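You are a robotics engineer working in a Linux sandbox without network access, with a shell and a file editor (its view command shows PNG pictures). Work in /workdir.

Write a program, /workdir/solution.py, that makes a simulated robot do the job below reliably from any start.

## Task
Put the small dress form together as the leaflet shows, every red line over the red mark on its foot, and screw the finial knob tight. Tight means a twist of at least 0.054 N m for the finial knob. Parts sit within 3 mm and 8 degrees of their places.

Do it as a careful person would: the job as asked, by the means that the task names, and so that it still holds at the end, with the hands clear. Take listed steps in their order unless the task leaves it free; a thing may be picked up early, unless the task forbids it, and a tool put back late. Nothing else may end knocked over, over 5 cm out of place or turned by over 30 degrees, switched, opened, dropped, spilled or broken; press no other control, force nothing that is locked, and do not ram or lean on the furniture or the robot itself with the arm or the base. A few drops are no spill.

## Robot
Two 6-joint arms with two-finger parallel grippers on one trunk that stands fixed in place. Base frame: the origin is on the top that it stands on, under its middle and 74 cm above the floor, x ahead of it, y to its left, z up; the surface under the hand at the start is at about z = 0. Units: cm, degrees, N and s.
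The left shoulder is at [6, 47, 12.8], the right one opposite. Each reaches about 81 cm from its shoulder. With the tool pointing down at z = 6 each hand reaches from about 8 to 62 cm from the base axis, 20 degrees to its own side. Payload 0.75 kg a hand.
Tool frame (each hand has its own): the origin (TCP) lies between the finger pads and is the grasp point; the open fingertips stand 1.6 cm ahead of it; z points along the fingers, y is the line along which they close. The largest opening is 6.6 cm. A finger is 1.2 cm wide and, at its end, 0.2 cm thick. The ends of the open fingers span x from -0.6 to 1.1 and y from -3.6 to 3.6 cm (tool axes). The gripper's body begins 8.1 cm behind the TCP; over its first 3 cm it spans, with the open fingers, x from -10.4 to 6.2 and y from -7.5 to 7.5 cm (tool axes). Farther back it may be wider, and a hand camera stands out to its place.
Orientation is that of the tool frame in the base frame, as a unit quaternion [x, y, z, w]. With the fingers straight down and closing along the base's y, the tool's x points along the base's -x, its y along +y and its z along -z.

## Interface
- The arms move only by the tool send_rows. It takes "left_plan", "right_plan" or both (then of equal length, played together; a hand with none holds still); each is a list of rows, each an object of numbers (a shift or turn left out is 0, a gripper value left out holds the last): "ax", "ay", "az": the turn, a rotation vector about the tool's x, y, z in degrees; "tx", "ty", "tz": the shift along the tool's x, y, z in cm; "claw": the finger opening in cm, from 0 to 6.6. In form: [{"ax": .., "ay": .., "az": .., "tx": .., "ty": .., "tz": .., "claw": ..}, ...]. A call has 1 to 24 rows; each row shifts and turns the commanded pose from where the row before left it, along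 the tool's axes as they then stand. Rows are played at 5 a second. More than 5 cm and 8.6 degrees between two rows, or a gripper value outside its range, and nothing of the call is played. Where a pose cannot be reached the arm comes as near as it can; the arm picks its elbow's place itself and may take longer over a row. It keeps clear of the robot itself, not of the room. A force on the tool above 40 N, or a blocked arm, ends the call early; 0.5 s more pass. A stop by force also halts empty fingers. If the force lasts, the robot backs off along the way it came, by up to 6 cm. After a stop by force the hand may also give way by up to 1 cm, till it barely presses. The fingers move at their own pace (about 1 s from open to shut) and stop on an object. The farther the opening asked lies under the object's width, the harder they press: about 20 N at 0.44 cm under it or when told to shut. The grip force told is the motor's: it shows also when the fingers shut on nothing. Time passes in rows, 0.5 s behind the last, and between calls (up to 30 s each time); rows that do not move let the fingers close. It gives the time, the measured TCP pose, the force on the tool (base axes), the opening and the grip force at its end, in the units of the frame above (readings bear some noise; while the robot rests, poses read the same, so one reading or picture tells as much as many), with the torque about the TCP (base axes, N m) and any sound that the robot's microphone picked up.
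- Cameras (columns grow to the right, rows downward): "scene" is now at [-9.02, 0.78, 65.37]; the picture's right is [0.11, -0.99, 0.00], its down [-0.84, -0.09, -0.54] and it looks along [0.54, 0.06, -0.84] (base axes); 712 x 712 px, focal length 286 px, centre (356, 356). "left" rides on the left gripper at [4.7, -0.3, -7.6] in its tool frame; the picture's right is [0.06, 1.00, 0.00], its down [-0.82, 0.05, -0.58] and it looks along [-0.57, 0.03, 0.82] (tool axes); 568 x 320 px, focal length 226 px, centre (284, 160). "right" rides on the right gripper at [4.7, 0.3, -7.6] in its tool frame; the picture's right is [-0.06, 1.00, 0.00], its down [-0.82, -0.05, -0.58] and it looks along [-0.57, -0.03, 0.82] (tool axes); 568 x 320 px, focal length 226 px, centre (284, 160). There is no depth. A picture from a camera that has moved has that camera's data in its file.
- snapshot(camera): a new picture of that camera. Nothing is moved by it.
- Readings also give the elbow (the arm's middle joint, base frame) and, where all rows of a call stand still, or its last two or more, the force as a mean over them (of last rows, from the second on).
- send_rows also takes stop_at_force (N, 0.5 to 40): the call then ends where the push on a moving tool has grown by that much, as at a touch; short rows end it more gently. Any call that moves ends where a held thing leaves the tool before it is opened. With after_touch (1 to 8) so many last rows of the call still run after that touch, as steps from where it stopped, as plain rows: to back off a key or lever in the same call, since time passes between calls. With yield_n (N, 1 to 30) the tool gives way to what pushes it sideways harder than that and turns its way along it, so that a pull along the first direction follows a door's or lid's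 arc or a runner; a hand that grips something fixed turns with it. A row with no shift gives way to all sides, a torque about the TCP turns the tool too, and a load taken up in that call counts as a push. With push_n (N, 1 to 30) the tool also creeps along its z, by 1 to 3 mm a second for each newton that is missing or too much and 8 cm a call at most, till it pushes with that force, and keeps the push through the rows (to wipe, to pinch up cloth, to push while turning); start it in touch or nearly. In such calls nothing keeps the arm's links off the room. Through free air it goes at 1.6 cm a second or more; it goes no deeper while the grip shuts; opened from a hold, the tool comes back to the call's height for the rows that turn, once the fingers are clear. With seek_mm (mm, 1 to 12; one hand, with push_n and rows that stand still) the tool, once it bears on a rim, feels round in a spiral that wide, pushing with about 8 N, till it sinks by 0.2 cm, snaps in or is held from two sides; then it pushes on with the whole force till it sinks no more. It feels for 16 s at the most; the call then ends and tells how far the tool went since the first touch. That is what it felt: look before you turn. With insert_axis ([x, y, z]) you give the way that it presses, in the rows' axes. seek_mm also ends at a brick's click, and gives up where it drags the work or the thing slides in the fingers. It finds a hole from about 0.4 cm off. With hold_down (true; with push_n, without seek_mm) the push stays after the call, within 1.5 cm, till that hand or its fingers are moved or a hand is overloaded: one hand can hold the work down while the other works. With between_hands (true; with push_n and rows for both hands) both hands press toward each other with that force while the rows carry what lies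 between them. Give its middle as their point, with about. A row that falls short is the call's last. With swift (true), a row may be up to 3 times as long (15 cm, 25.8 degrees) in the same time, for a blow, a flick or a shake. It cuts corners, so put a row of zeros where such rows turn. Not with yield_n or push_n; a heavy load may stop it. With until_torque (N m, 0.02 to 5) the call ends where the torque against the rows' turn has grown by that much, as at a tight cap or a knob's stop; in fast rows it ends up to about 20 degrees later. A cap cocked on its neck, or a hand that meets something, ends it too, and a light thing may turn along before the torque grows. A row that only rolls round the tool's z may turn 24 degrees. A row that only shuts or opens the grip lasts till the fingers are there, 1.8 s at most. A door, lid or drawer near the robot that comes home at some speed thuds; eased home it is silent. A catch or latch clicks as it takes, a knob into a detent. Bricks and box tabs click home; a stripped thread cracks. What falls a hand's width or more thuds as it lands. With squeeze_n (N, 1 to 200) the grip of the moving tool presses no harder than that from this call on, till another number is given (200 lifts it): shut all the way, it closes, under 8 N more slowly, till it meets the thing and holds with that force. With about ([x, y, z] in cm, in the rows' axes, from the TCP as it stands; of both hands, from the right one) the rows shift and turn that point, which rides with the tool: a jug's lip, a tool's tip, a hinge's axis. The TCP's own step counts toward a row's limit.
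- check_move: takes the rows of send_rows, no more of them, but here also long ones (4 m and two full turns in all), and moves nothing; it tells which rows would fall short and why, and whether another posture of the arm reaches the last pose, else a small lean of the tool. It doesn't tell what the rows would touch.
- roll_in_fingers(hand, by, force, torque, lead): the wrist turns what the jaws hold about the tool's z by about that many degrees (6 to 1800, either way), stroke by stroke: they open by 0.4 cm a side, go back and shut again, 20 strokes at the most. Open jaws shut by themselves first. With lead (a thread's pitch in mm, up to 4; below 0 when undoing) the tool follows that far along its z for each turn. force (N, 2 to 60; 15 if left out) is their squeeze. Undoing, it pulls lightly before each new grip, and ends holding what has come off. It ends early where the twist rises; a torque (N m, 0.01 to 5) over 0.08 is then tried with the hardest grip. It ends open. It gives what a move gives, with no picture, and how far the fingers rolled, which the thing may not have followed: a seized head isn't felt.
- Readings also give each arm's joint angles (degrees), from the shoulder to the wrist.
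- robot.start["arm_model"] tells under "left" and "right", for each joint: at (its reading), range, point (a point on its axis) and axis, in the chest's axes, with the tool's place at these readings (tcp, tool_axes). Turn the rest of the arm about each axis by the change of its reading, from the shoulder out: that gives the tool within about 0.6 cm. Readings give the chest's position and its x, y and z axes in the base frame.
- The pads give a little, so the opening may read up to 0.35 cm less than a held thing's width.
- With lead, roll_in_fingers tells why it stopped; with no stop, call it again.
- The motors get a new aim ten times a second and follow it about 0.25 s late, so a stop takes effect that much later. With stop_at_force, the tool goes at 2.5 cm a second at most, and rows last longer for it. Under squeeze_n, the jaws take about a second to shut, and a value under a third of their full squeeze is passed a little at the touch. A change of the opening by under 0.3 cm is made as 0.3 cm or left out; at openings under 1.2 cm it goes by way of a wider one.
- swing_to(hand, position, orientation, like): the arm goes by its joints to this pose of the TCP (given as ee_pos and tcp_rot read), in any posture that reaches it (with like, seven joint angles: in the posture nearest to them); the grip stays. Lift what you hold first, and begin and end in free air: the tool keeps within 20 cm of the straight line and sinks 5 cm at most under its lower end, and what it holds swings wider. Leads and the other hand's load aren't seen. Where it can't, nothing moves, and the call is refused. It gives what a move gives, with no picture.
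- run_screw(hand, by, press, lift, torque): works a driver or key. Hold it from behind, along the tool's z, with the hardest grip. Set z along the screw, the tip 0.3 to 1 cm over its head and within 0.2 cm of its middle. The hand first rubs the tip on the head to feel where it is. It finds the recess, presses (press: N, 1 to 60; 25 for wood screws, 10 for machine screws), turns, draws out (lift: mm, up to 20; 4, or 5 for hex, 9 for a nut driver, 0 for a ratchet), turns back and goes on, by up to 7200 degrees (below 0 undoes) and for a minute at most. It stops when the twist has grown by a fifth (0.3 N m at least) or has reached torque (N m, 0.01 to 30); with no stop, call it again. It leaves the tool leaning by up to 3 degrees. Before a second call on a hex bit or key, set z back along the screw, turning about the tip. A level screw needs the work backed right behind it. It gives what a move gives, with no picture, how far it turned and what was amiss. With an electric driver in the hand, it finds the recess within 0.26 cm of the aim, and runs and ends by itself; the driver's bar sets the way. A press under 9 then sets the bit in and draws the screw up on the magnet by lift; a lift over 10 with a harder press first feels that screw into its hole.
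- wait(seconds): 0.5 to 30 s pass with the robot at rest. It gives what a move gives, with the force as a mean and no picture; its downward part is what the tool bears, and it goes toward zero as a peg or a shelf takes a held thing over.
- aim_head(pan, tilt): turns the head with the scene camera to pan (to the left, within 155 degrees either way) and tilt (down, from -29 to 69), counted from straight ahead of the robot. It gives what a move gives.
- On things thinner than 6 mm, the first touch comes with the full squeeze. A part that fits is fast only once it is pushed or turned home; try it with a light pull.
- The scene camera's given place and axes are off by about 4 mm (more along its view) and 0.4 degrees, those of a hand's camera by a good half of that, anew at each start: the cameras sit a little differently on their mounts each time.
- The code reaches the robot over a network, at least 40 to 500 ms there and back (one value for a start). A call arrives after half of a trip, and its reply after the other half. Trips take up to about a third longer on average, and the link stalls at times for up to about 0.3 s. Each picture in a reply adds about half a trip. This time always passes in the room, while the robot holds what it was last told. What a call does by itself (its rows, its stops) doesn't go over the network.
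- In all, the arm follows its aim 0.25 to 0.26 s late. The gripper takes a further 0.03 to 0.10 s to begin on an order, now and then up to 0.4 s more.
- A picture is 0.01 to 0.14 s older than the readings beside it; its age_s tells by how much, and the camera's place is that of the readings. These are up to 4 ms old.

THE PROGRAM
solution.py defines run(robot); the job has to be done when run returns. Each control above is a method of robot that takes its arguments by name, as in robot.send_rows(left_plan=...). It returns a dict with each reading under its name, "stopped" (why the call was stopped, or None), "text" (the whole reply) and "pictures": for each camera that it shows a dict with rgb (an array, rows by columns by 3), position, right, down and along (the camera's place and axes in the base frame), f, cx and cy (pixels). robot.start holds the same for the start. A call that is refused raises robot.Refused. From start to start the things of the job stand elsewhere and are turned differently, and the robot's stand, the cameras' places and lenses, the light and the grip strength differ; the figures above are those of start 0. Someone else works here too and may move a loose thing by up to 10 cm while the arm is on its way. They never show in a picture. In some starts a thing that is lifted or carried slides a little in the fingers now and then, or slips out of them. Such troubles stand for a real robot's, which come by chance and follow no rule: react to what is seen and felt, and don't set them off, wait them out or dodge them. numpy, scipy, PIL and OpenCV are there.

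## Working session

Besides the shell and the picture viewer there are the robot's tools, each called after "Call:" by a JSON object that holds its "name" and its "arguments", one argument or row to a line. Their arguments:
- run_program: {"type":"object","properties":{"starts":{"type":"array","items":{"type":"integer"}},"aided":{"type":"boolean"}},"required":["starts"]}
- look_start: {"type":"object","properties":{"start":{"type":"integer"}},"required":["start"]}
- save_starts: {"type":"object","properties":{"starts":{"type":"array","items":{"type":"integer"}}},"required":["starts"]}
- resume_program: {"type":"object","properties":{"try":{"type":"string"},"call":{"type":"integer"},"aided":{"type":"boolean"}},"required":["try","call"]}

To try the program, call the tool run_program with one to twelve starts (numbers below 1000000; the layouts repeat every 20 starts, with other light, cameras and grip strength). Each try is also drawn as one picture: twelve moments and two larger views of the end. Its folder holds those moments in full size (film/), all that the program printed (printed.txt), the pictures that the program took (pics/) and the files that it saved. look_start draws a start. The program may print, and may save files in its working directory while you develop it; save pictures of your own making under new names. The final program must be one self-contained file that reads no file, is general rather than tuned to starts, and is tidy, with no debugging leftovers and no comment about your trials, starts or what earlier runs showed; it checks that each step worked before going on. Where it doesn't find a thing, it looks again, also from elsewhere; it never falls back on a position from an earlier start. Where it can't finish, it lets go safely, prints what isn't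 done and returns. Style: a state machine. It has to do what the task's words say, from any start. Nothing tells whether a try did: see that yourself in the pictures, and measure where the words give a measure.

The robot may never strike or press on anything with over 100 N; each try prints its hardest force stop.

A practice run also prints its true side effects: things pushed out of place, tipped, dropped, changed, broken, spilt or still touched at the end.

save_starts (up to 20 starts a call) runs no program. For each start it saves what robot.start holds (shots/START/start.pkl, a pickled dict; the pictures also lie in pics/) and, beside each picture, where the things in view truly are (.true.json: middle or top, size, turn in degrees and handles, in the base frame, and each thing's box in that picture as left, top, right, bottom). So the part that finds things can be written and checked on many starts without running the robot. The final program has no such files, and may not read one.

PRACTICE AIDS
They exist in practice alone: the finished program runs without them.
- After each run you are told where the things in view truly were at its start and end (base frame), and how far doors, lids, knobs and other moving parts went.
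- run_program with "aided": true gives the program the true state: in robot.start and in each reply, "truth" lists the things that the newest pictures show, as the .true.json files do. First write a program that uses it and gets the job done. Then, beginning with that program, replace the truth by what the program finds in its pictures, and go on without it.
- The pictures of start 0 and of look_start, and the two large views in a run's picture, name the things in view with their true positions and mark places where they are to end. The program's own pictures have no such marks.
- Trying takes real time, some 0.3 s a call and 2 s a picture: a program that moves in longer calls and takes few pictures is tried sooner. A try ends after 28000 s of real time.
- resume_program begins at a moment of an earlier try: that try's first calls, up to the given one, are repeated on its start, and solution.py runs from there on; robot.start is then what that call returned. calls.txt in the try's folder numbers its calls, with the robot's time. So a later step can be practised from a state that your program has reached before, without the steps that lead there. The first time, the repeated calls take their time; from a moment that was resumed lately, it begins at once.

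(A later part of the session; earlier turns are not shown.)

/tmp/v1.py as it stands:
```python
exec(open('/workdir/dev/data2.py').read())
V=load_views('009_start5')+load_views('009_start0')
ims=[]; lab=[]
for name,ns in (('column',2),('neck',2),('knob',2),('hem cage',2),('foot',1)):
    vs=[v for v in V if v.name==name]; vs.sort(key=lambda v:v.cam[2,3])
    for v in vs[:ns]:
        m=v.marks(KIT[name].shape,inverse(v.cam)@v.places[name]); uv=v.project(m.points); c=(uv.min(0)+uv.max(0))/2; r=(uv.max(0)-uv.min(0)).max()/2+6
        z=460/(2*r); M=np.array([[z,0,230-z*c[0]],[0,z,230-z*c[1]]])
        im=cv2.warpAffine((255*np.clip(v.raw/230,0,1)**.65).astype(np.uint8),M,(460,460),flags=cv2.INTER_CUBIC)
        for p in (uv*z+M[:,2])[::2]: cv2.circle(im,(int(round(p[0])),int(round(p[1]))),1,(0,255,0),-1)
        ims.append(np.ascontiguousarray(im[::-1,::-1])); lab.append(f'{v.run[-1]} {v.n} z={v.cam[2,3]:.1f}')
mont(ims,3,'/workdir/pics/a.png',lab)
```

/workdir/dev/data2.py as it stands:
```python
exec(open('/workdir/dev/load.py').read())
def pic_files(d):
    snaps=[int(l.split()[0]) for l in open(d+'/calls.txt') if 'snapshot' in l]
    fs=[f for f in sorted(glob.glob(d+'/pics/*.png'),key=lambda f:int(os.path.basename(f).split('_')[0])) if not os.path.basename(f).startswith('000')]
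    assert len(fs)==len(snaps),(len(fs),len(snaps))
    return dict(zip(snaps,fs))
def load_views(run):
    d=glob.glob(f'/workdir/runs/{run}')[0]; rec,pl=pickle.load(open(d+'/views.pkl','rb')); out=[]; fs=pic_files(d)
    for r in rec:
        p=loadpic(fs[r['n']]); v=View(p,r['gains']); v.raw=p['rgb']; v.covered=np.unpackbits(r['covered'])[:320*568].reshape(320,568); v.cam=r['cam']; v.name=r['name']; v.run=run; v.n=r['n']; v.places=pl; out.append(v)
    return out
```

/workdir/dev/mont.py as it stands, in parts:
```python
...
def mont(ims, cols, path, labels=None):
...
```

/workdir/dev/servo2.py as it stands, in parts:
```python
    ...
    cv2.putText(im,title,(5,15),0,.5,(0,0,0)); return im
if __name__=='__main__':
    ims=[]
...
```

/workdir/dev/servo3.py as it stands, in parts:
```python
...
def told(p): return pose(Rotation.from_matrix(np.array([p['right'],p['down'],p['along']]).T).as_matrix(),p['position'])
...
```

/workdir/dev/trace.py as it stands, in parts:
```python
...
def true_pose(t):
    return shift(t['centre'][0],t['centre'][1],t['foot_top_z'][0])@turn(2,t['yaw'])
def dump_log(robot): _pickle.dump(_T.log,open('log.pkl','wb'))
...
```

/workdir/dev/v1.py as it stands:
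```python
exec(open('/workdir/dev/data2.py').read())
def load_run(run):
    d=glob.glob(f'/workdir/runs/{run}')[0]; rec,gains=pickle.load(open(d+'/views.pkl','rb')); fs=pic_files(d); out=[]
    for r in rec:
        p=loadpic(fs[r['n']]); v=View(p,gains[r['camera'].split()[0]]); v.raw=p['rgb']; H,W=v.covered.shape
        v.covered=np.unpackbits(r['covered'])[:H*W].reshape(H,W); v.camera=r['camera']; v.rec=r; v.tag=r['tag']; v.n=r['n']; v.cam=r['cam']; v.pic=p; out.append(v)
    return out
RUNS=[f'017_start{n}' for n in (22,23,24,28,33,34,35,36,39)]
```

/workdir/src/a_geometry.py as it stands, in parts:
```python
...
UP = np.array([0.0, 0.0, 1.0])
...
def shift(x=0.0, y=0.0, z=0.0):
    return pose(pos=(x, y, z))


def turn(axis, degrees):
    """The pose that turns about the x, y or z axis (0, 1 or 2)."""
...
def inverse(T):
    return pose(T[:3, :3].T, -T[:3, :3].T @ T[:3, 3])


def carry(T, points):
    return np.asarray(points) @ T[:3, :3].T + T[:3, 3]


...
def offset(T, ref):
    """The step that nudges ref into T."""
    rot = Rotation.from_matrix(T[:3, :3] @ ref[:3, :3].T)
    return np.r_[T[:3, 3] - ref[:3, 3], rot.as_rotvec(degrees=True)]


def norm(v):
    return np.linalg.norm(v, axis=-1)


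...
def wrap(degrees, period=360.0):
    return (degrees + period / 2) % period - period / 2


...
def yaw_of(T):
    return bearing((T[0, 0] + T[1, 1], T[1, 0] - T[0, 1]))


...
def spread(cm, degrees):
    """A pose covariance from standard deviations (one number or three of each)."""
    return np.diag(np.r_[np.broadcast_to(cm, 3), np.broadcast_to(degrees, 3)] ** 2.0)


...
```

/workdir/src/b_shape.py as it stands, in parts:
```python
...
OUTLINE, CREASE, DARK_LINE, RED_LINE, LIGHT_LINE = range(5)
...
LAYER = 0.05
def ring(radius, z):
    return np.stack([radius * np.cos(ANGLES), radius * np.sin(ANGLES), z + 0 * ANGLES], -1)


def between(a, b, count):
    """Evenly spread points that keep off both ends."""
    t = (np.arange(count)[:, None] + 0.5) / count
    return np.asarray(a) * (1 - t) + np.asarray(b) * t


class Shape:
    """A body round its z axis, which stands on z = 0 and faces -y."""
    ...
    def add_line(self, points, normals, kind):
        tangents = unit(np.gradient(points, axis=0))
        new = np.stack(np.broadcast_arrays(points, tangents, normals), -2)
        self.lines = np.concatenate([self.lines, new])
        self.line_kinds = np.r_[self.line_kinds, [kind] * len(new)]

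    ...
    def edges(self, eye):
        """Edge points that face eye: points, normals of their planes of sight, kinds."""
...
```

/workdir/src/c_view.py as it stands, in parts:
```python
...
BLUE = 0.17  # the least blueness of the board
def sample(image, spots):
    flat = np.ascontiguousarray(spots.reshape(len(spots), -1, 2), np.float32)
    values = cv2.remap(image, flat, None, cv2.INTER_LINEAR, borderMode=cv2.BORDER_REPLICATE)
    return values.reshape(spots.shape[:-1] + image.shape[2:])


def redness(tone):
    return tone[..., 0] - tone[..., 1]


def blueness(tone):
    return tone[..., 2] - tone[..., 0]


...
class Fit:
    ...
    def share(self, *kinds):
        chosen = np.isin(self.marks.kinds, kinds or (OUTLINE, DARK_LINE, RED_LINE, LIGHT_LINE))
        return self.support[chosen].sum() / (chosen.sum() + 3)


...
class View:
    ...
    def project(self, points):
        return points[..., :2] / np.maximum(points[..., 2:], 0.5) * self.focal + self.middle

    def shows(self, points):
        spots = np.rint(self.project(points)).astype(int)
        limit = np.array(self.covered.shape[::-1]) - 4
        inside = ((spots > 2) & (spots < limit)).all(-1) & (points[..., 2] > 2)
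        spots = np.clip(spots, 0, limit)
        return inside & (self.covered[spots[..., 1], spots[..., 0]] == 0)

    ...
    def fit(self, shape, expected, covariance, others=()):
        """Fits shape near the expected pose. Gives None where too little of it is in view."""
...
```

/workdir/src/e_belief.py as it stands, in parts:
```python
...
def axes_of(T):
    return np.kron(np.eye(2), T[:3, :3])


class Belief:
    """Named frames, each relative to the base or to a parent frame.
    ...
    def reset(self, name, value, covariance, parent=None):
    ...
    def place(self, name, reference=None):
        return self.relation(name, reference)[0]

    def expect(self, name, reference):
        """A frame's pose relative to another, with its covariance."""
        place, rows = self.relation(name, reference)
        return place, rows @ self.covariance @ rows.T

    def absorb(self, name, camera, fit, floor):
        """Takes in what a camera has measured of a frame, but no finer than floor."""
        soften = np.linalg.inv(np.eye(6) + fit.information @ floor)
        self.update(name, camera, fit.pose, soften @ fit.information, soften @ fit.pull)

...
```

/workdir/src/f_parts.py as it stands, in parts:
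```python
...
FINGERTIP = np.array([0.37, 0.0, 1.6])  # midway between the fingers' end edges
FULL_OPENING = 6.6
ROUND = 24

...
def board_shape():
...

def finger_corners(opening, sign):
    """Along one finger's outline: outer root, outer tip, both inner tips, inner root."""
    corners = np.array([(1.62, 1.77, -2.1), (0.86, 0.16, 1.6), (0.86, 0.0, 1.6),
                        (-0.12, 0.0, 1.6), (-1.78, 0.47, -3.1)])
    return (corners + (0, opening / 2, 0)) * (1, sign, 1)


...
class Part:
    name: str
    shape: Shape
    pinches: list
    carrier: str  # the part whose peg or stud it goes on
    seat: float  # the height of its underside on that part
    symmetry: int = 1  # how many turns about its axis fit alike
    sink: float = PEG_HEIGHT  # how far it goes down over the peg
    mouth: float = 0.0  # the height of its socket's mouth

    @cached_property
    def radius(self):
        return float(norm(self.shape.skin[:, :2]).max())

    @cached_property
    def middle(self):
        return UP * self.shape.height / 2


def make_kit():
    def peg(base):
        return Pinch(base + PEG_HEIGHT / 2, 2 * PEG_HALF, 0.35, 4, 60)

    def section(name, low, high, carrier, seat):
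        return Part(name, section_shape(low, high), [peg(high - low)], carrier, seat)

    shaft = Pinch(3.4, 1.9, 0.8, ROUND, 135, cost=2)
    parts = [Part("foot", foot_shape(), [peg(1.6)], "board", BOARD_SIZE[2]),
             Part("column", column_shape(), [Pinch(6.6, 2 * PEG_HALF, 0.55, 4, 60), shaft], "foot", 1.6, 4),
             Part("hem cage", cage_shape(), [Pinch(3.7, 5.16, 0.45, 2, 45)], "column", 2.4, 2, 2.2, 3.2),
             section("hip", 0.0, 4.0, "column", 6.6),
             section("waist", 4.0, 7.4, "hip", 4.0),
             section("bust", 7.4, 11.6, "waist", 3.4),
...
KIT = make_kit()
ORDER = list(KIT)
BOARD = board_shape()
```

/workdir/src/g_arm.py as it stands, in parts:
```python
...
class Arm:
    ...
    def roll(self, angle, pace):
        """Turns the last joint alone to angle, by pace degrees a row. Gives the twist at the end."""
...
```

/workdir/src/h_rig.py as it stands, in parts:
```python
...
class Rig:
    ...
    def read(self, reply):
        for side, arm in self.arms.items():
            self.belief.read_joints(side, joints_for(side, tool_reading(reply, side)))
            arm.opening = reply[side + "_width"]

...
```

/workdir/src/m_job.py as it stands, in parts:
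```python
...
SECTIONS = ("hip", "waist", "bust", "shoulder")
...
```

View /workdir/pics/a.png

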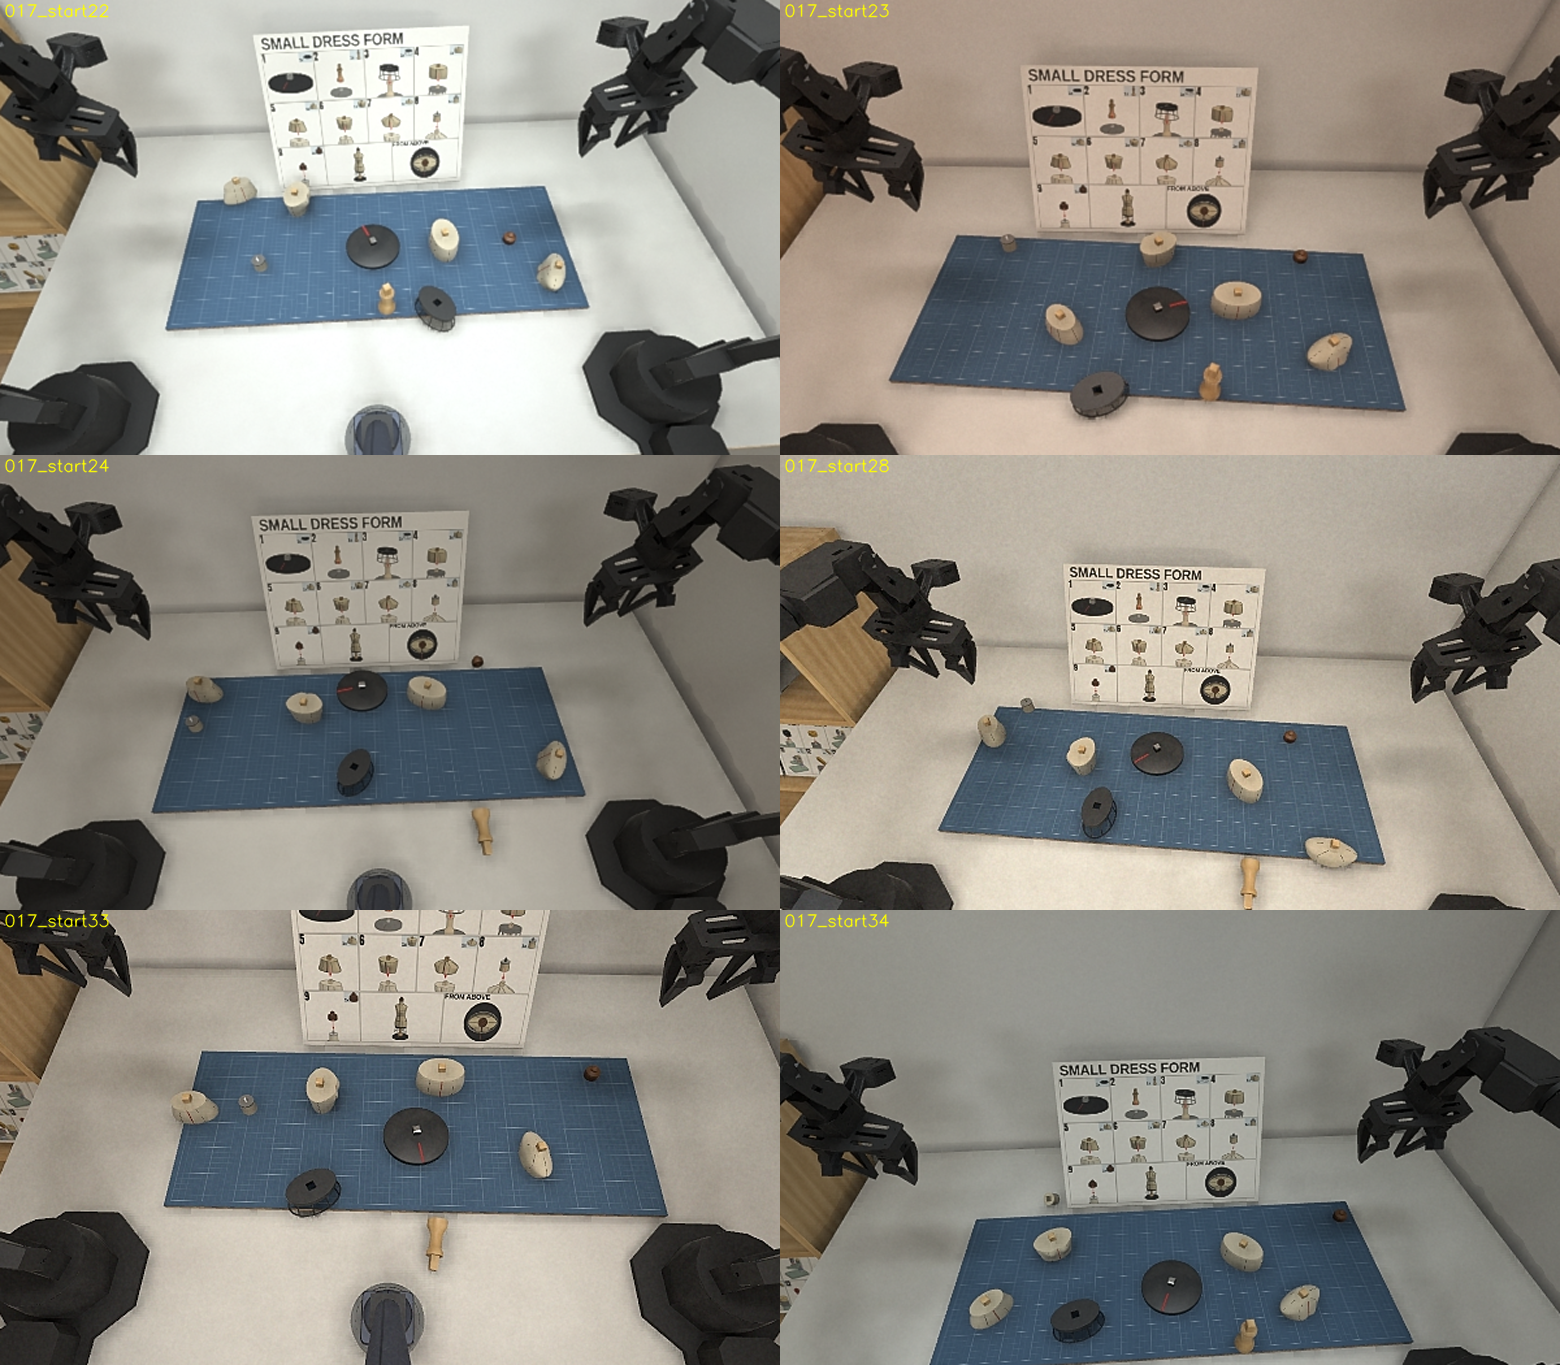

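View /workdir/pics/b.png

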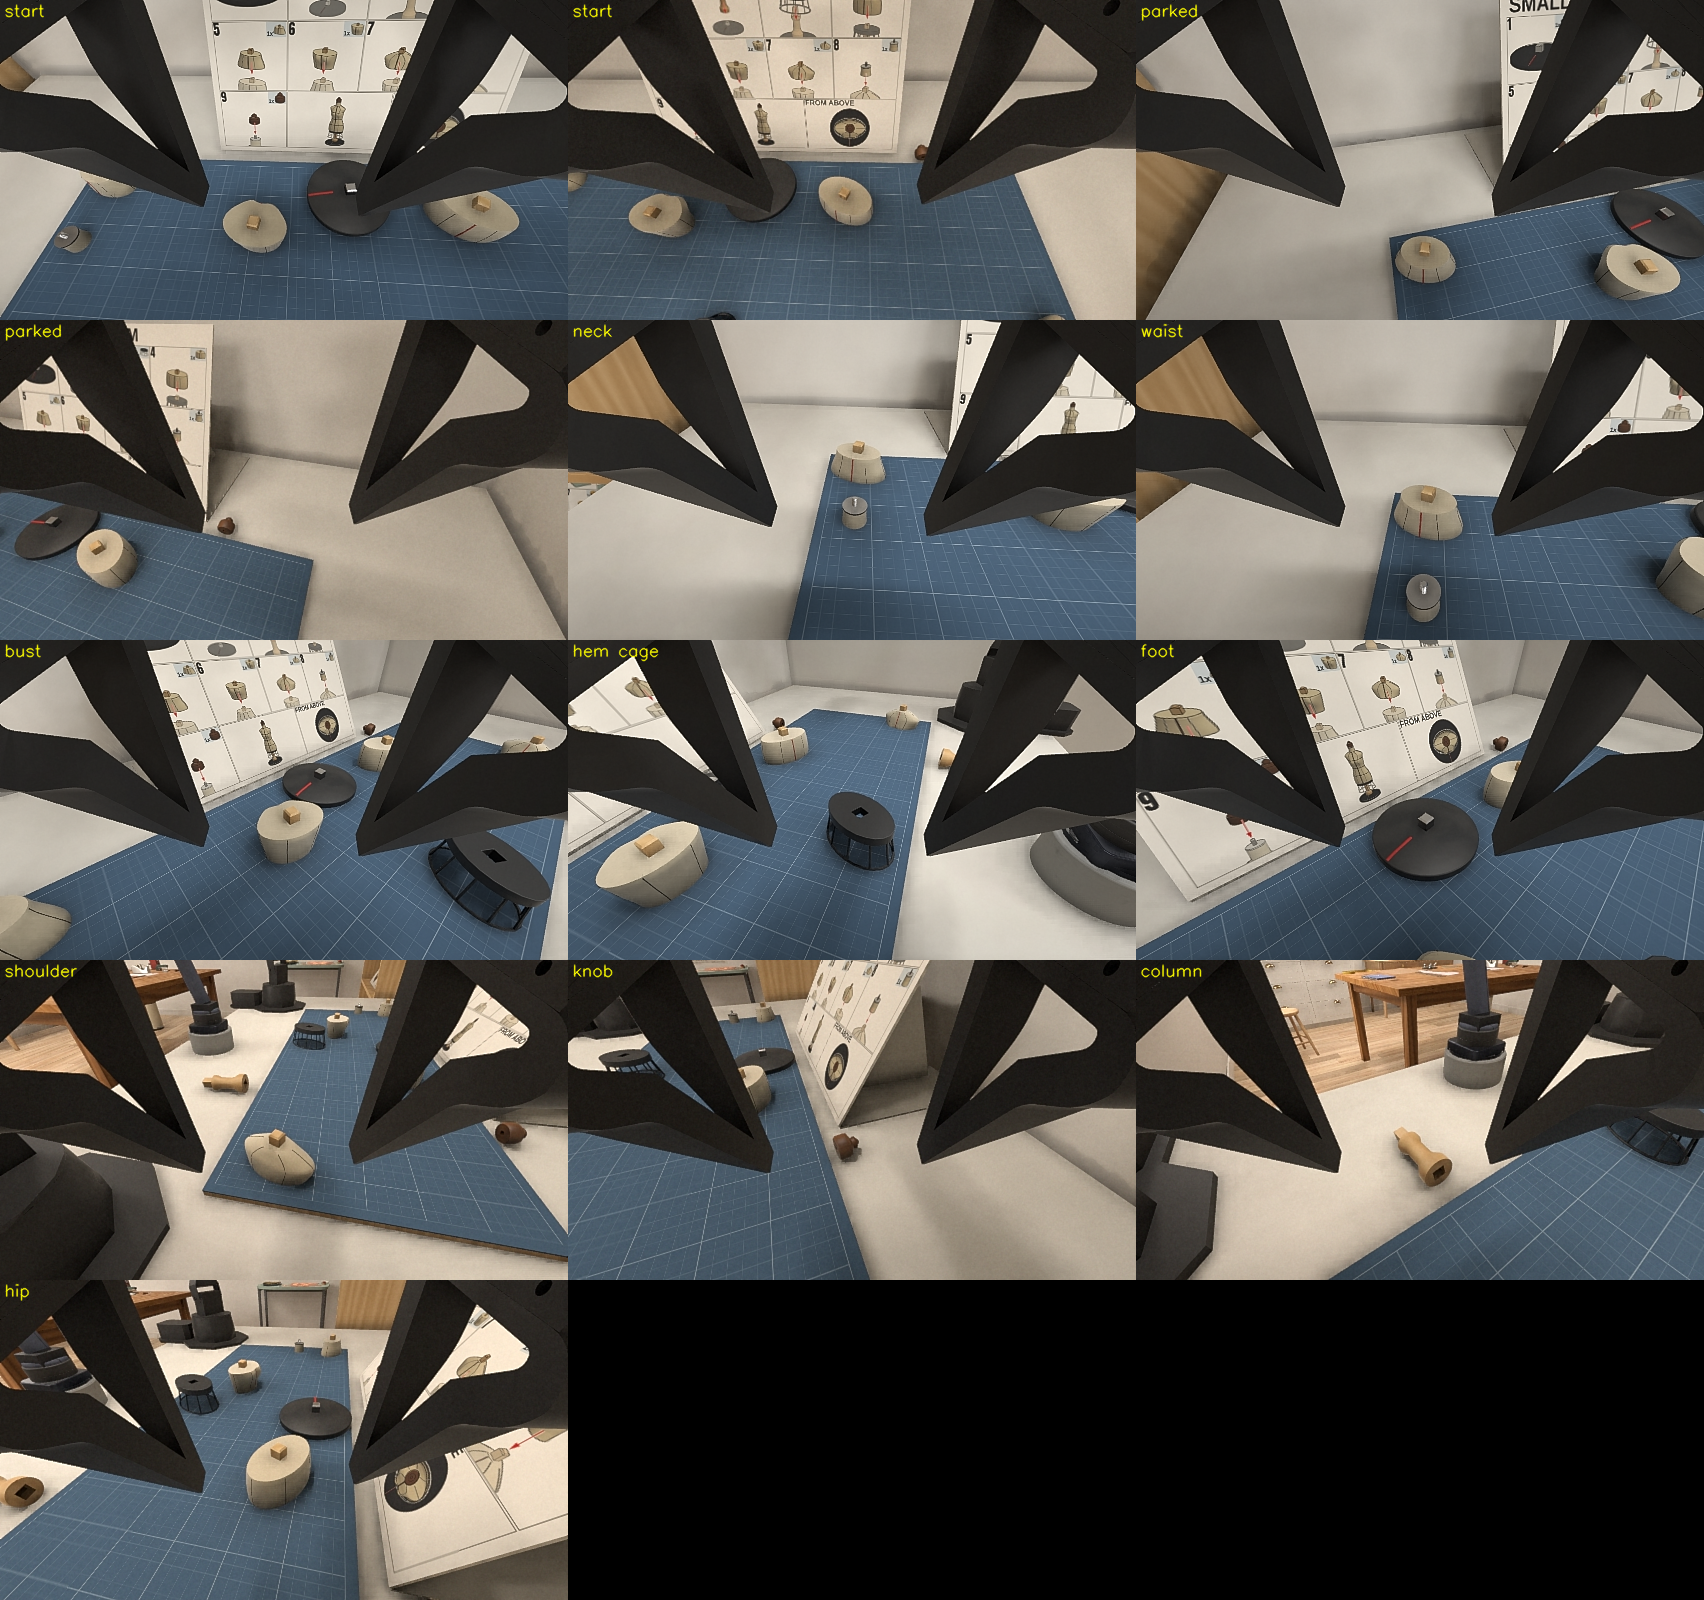

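```bash
cd /workdir; cat > dev/v2.py <<'E'
exec(open('/workdir/dev/v1.py').read())
def true_place(t,name):
    if t['tilt']>3: return None
    return shift(t['centre'][0],t['centre'][1],t['foot_top_z'][0])@turn(2,t['yaw'])
def hullmask(v,pts):
    m=np.zeros(v.covered.shape,np.uint8); cv2.fillConvexPoly(m,cv2.convexHull(np.rint(v.project(pts)).astype(np.int32)),1); return m
if __name__=='__main__':
  cols={'hip':(255,255,0),'neck':(0,255,0),'column':(255,128,0),'knob':(255,0,0),'foot':(255,0,255),'hem cage':(160,80,255),'board':(0,128,255),'table':(255,255,255)}
  ims=[]
  for kind in ('scene','hand'):
    P=[np.zeros((500,700,3),np.uint8) for _ in range(2)]; pts=[]
    for r in RUNS:
      for v in load_run(r):
        if (kind=='scene')!=(v.tag=='scene') or v.tag=='scene2': continue
        back=inverse(v.cam); allm=np.zeros(v.covered.shape,np.uint8); ms={}
        for n,t in v.rec['truth'].items():
            if n not in KIT: continue
            T=true_place(t,n)
            if T is None: p=carry(back,np.array(t['centre'])+5*np.array(list(itertools.product((-1,1),repeat=3))))
            else: p=carry(back@T,KIT[n].shape.skin)
            if p[:,2].min()<3: continue
            m=hullmask(v,p); allm|=cv2.dilate(m,np.ones((9,9)))
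            if T is not None and (kind=='scene' or v.tag==n): ms['hip' if n in SECTIONS else n]=ms.get('hip' if n in SECTIONS else n,0)|cv2.erode(m,np.ones((5,5) if kind=='scene' else (7,7)))
        H,W=allm.shape; uu,vv=np.meshgrid(np.arange(W),np.arange(H)); rays=np.stack([(uu-v.middle[0])/v.focal,(vv-v.middle[1])/v.focal,np.ones((H,W))],-1)@v.cam[:3,:3].T
        g=v.cam[:3,3]+rays*((0.45-v.cam[2,3])/np.minimum(rays[...,2],-1e-3))[...,None]; b=carry(inverse(v.rec['board']),g)
        d=np.maximum(abs(b[...,0])-40,abs(b[...,1])-16)
        ms['board']=(d<-1.5)&(allm==0); ms['table']=(d>2)&(d<9)&(allm==0)&((b[...,1]<16)|(abs(b[...,0])>30))&(g[...,0]>16)
        for n,m in ms.items():
            t=v.tone[(m>0)&(v.covered==0)]
            if len(t): t=t[np.random.randint(len(t),size=120 if kind=='scene' or n not in('board','table') else 20)]; pts+=[(n,x) for x in t]
    np.random.shuffle(pts)
    for n,x in pts:
        cv2.circle(P[0],(int(400+500*blueness(x)),int(500-(x.mean()-3.4)*200)),1,cols[n],-1)
        cv2.circle(P[1],(int(400+500*blueness(x)),int(330-redness(x)*600)),1,cols[n],-1)
    for k in range(-7,6):
        for p in P: cv2.line(p,(400+50*k,0),(400+50*k,499),(60,60,60) if k else (120,120,120)); cv2.putText(p,f'{k/10}',(400+50*k,495),0,.4,(200,200,200))
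    for y in np.arange(3.6,5.9,.2): cv2.putText(P[0],f'{y:.1f}',(0,int(500-(y-3.4)*200)),0,.4,(200,200,200))
    for y in np.arange(-.2,.6,.1): cv2.putText(P[1],f'{y:.1f}',(0,int(330-y*600)),0,.4,(200,200,200))
    ims+=P
  mont(ims,2,'/workdir/pics/a.png')
E
python dev/v2.py
```

```text
(no output)
```

View /workdir/pics/a.png

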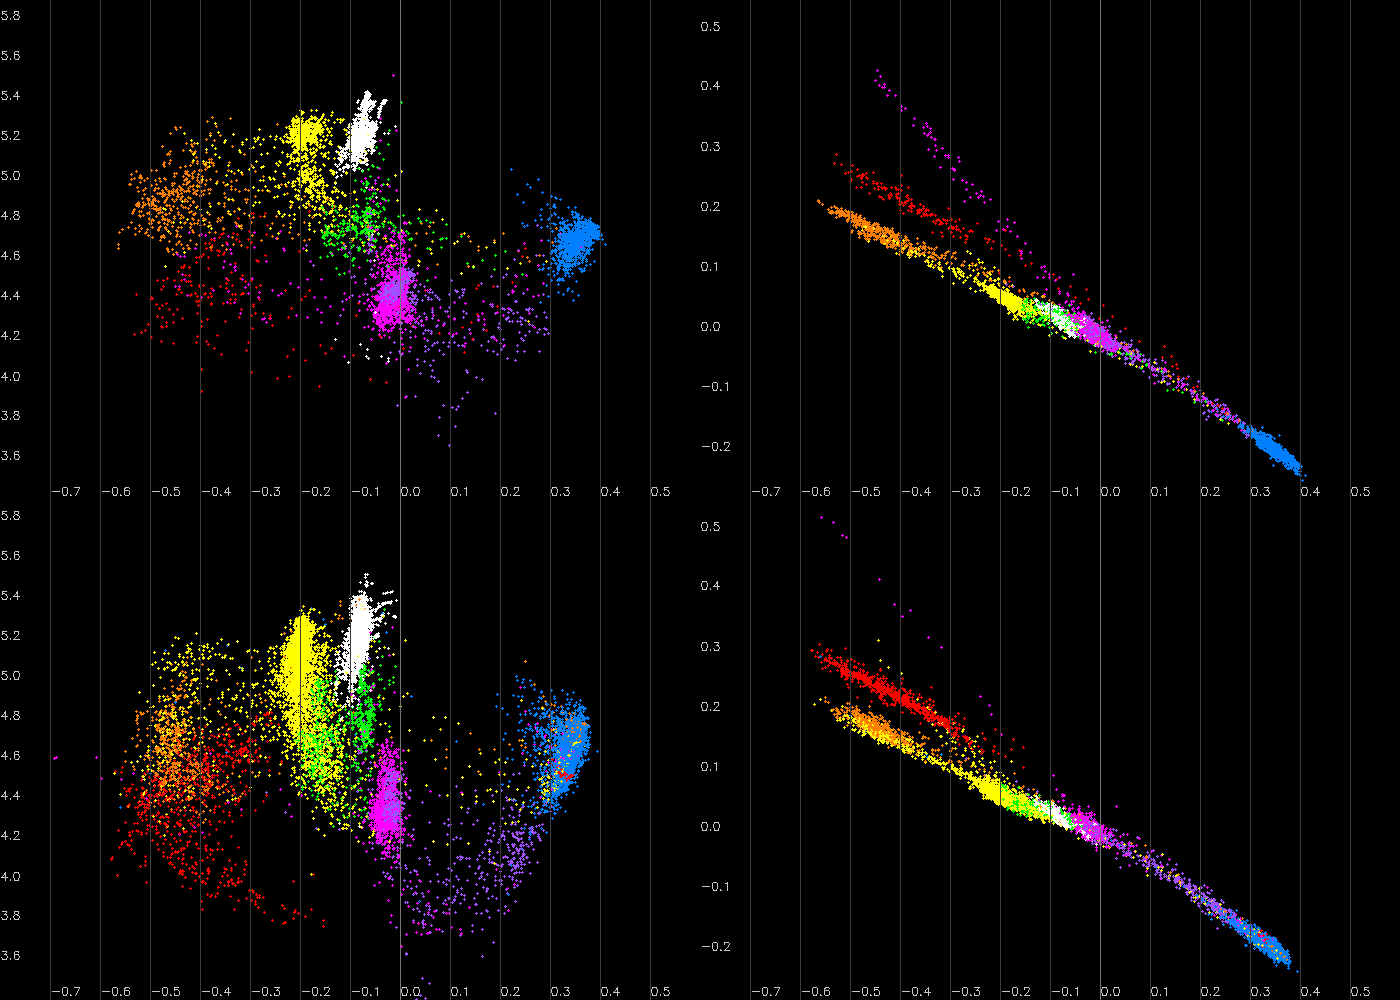

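```bash
cd /workdir; cat > dev/v3.py <<'E'
exec(open('/workdir/dev/v1.py').read())
# rectify the leaflet from hand and scene pictures
ims=[]
for r in RUNS[2:6:3]+RUNS[7:9]:
  for v in load_run(r):
    if v.tag!='scene': continue
    t=v.rec['truth']['leaflet']; L=shift(*t['centre'][:2])@turn(2,t['yaw'])@shift(y=-9.65)@turn(0,-27)
    u,w=np.meshgrid(np.arange(-25,25,1/14),np.arange(33,-4,-1/14)); P=np.stack([u,0*u,w],-1)
    im=sample(v.raw,v.project(carry(inverse(v.cam)@L,P))).copy()
    for k in range(-20,21,5): cv2.putText(im,str(k),(int((k+25)*14)-5,510),0,.4,(255,0,0)); cv2.line(im,(int((k+25)*14),490),(int((k+25)*14),500),(255,0,0))
    for k in range(0,31,5): cv2.putText(im,str(k),(0,int((33-k)*14)),0,.4,(255,0,0)); cv2.line(im,(20,int((33-k)*14)),(40,int((33-k)*14)),(255,0,0))
    ims.append(im); print(t, v.rec['truth']['board']['centre'])
mont(ims,2,'/workdir/pics/a.png')
for r in RUNS:
  v=[v for v in load_run(r) if v.tag=='scene'][0]
  blue=cv2.morphologyEx((blueness(v.tone)>BLUE).astype(np.uint8),cv2.MORPH_OPEN,np.ones((3,3)))
  c=max(cv2.findContours(blue,cv2.RETR_EXTERNAL,cv2.CHAIN_APPROX_NONE)[0],key=cv2.contourArea)[:,0]
  rays=np.c_[(c-v.middle)/v.focal,np.ones(len(c))]@v.told[:3,:3].T; g=v.told[:3,3]+rays*((0.9-v.told[2,3])/rays[:,2:])
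  mid,size,ang=cv2.minAreaRect(g[:,:2].astype(np.float32)); yaw=wrap(ang+90*(size[0]<size[1])+90,180)-90
  B=Belief(); B.reset('scene camera',v.told,spread(.45,.4)); B.reset('board',shift(*mid)@turn(2,yaw),spread((.7,.7,.01),(.05,.05,1)))
  f=v.fit(BOARD,*B.expect('board','scene camera')); B.absorb('board','scene camera',f,spread(.01,.03)); t=v.rec['truth']['board']
  print(r,np.array(mid),np.array(size),round(yaw,1),'true',t['centre'],t['yaw'],'fit',round(f.share(),2),B.place('board')[:3,3],round(yaw_of(B.place('board')),1),offset(B.place('scene camera'),v.told))
E
python dev/v3.py
```

```text
{'name': 'dress form leaflet', 'centre': [61.5, 1.0, 13.3], 'size': [42.0, 19.3, 26.5], 'yaw': -90.0, 'tilt': 0, 'foot_top_z': [0.0, 26.5]} [33.5, 1.0, 0.5]
{'name': 'dress form leaflet', 'centre': [61.1, -4.1, 13.3], 'size': [42.0, 19.3, 26.5], 'yaw': -91.0, 'tilt': 0, 'foot_top_z': [0.0, 26.5]} [33.5, -4.0, 0.5]
{'name': 'dress form leaflet', 'centre': [61.7, -3.4, 13.3], 'size': [42.0, 19.3, 26.5], 'yaw': -90.0, 'tilt': 0, 'foot_top_z': [0.0, 26.5]} [32.8, -3.5, 0.5]
{'name': 'dress form leaflet', 'centre': [61.5, 1.0, 13.3], 'size': [42.0, 19.3, 26.5], 'yaw': -90.0, 'tilt': 0, 'foot_top_z': [0.0, 26.5]} [32.9, -0.5, 0.5]
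017_start22 [38.14 -2.16] [79.83 31.88] -90.7 true [37.8, -1.9, 0.5] -90.0 fit 0.28 [37.99 -2.17  0.  ] -90.7 [ 0.06  0.01 -0.29  0.05  0.05  0.01]
017_start23 [36.79  3.  ] [78.89 31.19] -93.1 true [37.4, 3.3, 0.5] -93.0 fit 0.35 [37.47  2.9  -0.  ] -92.9 [-0.28  0.04  0.3  -0.12 -0.36  0.  ]
017_start24 [32.23  0.95] [79.34 31.25] -90.2 true [33.5, 1.0, 0.5] -90.0 fit 0.33 [32.95  1.13  0.  ] -90.3 [-0.3  -0.08 -0.25  0.27 -0.64 -0.01]
017_start28 [37.87  3.52] [79.93 31.82] -91.3 true [37.7, 4.3, 0.5] -91.0 fit 0.33 [37.64  3.75  0.  ] -91.5 [ 0.1  -0.1  -0.28  0.31  0.15 -0.03]
017_start33 [33.05 -3.95] [31.56 79.3 ] -90.0 true [33.5, -4.0, 0.5] -90.0 fit 0.43 [33.35 -3.87 -0.  ] -90.0 [-0.13 -0.03  0.08  0.13 -0.19 -0.02]
017_start34 [32.42 -3.97] [31.   78.18] -90.0 true [33.5, -4.0, 0.5] -90.0 fit 0.38 [33.52 -3.78 -0.  ] -90.2 [-0.46 -0.08  0.9   0.29 -0.6  -0.04]
017_start35 [37.66 -9.61] [79.22 31.46] -90.5 true [38.4, -9.1, 0.5] -91.0 fit 0.37 [38.31 -9.26 -0.  ] -90.9 [-0.27 -0.14  0.12  0.48 -0.48 -0.07]
017_start36 [33.02 -2.87] [31.42 78.92] -89.2 true [32.8, -3.5, 0.5] -89.0 fit 0.35 [33.3 -3.1 -0. ] -89.1 [-0.12  0.09  0.43 -0.12 -0.01  0.03]
017_start39 [33.88 -0.28] [80.22 32.26] -91.6 true [32.9, -0.5, 0.5] -92.0 fit 0.33 [33.34 -0.45  0.  ] -91.6 [ 0.22  0.07 -0.16 -0.08  0.39  0.03]
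```

View /workdir/pics/a.png

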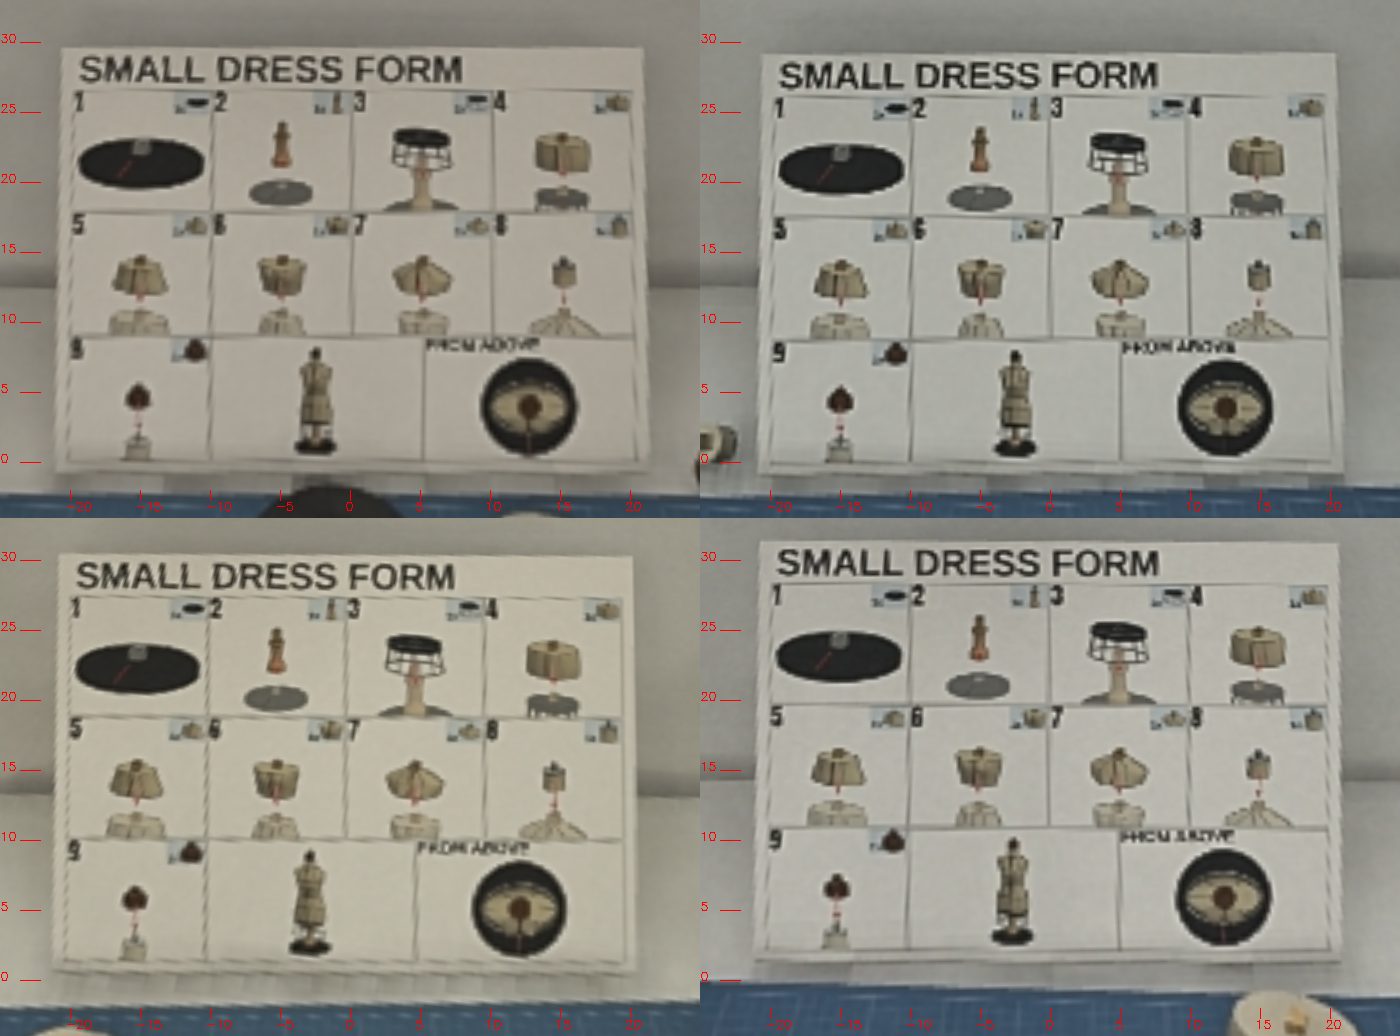

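```bash
cd /workdir; python - <<'E'
import re
def sub(path, old, new, count=1):
    s=open(path).read(); assert old in s, (path, old); open(path,'w').write(s.replace(old,new,count))
sub('src/b_shape.py','''    @cached_property
    def drums(self):''','''    @cached_property
    def hoops(self):
        """Level cuts through the solid body, from the bottom up."""
        solid = np.flatnonzero(self.radii[:, 0])
        layers = np.linspace(solid[0], solid[-1], 2 + len(solid) // 7).astype(int)
        return np.array([ring(self.radii[k], self.layers[k])[::3] for k in layers])

    def resting(self, tilt):
        """The pose in which it lies tilted on z = 0, its middle over the origin."""
        place = turn(0, tilt) @ shift(z=-self.height / 2)
        return shift(z=-carry(place, np.r_[self.pairs[:, 0], self.lines[:, 0]])[:, 2].min()) @ place

    @cached_property
    def rests(self):
        """The tilts about x at which it stays lying, upright first."""
        centre = UP * np.average(self.layers, weights=(self.radii ** 2).sum(1))
        heights = np.array([carry(self.resting(tilt), centre)[2] for tilt in range(360)])
        lowest = np.min([np.roll(heights, k) for k in range(-8, 9)], axis=0)
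        return np.flatnonzero(heights <= lowest)

    @cached_property
    def drums(self):''')
sub('src/c_view.py','''    def shows(self, points):''','''    def ground(self, camera, spots, height):
        """Where the rays through these pixels meet a level plane."""
        rays = np.concatenate([(spots - self.middle) / self.focal, np.ones_like(spots[..., :1])], -1) @ camera[:3, :3].T
        return camera[:3, 3] + rays * (height - camera[2, 3]) / np.minimum(rays[..., 2:], -1e-3)

    def shows(self, points):''')
sub('src/f_parts.py','''def finger_corners(''','''def leaflet_shape():
    """The frames of its panels, and its edges. It leans back from its bottom edge."""
    shape = Shape(LAYER)

    def add(a, b, kind):
        points = between((a[0], 0, a[1]), (b[0], 0, b[1]), int(norm(np.subtract(a, b))))
        shape.add_line(carry(turn(0, -LEAFLET_LEAN), points), 0 * UP, kind)

    for z in (0.85, 9.5, 18.15, 26.8):
        add((-20, z), (20, z), DARK_LINE)
    for x, low, high in ((-20, 1, 27), (-10, 1, 27), (0, 10, 27), (5, 1, 9), (10, 10, 27), (20, 1, 27)):
        add((x, low), (x, high), DARK_LINE)
    for a, b in zip(LEAFLET_CORNERS, np.roll(LEAFLET_CORNERS, 1, 0)):
        add(a, b, CREASE)
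    return shape


def finger_corners(''')
sub('src/f_parts.py','''FULL_OPENING = 6.6
''','''LEAFLET_CORNERS = np.array([(-21, 0), (21, 0), (21, 29.7), (-21, 29.7)])
LEAFLET_LEAN = 27
FULL_OPENING = 6.6
''')
sub('src/f_parts.py','''BOARD = board_shape()''','''BOARD, LEAFLET = board_shape(), leaflet_shape()''')
E
cat > dev/v4.py <<'E'
exec(open('/workdir/dev/v1.py').read())
for n,p in KIT.items(): print(n,p.shape.rests,p.shape.hoops.shape)
for r in RUNS:
  v=[v for v in load_run(r) if v.tag=='scene'][0]; t=v.rec['truth']; board=v.rec['board']; back=inverse(v.told); t0=time.time()
  C=axes_of(back)@spread((1,1.2,.4),(.5,.5,3))@axes_of(back).T
  fits=[v.fit(LEAFLET,back@board@shift(x,y),C) for x in range(-12,13,3) for y in (17,19.5,22,24.5)]
  fits=sorted([f for f in fits if f],key=lambda f:-f.share(DARK_LINE,CREASE)); L=v.told@fits[0].pose; tl=t['leaflet']; T=shift(*tl['centre'][:2])@turn(2,tl['yaw'])@shift(y=-9.65)
  far=[f for f in fits if norm((f.pose-fits[0].pose)[:3,3])>2]
  print(r,offset(L,T),round(fits[0].share(DARK_LINE,CREASE),2),'next',round(far[0].share(DARK_LINE,CREASE),2),len(fits)-len(far),round(time.time()-t0,1))
E
python dev/v4.py
```

```text
foot [  0 162 180 199] (10, 24, 3)
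column [  0  94 180 266] (24, 24, 3)
hem cage [  0  95 180 265] (4, 24, 3)
hip [  0  92 149 180 209 267] (16, 24, 3)
waist [  0  98 143 180 219 257] (15, 24, 3)
bust [  0  71 119 152 180 212 276] (17, 24, 3)
shoulder [  0 113 180 244] (15, 24, 3)
neck [  0  91 138 180 222 269] (11, 24, 3)
knob [  0  89 106 129 231 254 271] (9, 24, 3)
017_start22 [ 0.35 -0.5   1.12  0.19  1.51  0.26] 0.4 next 0.35 11 0.6
017_start23 [ 0.   -0.42  0.08  0.03  1.97 -0.52] 0.45 next 0.28 9 0.6
017_start24 [-0.98 -0.14  0.33 -0.08  2.44 -0.08] 0.45 next 0.3 7 0.6
017_start28 [ 0.1  -0.76  1.13 -0.19  1.55  0.05] 0.47 next 0.3 8 0.5
017_start33 [-0.33  0.03  0.6   0.34  2.1   0.77] 0.53 next 0.34 7 0.6
017_start34 [-0.23 -0.05 -0.63  0.1   2.68  0.41] 0.49 next 0.32 7 0.6
017_start35 [-0.3  -0.5   0.16  0.02  1.76  0.86] 0.47 next 0.3 10 0.6
017_start36 [0.6  0.35 0.38 0.42 1.84 0.36] 0.46 next 0.29 8 0.6
017_start39 [0.65 0.14 1.43 0.26 1.54 0.24] 0.47 next 0.3 9 0.6
```

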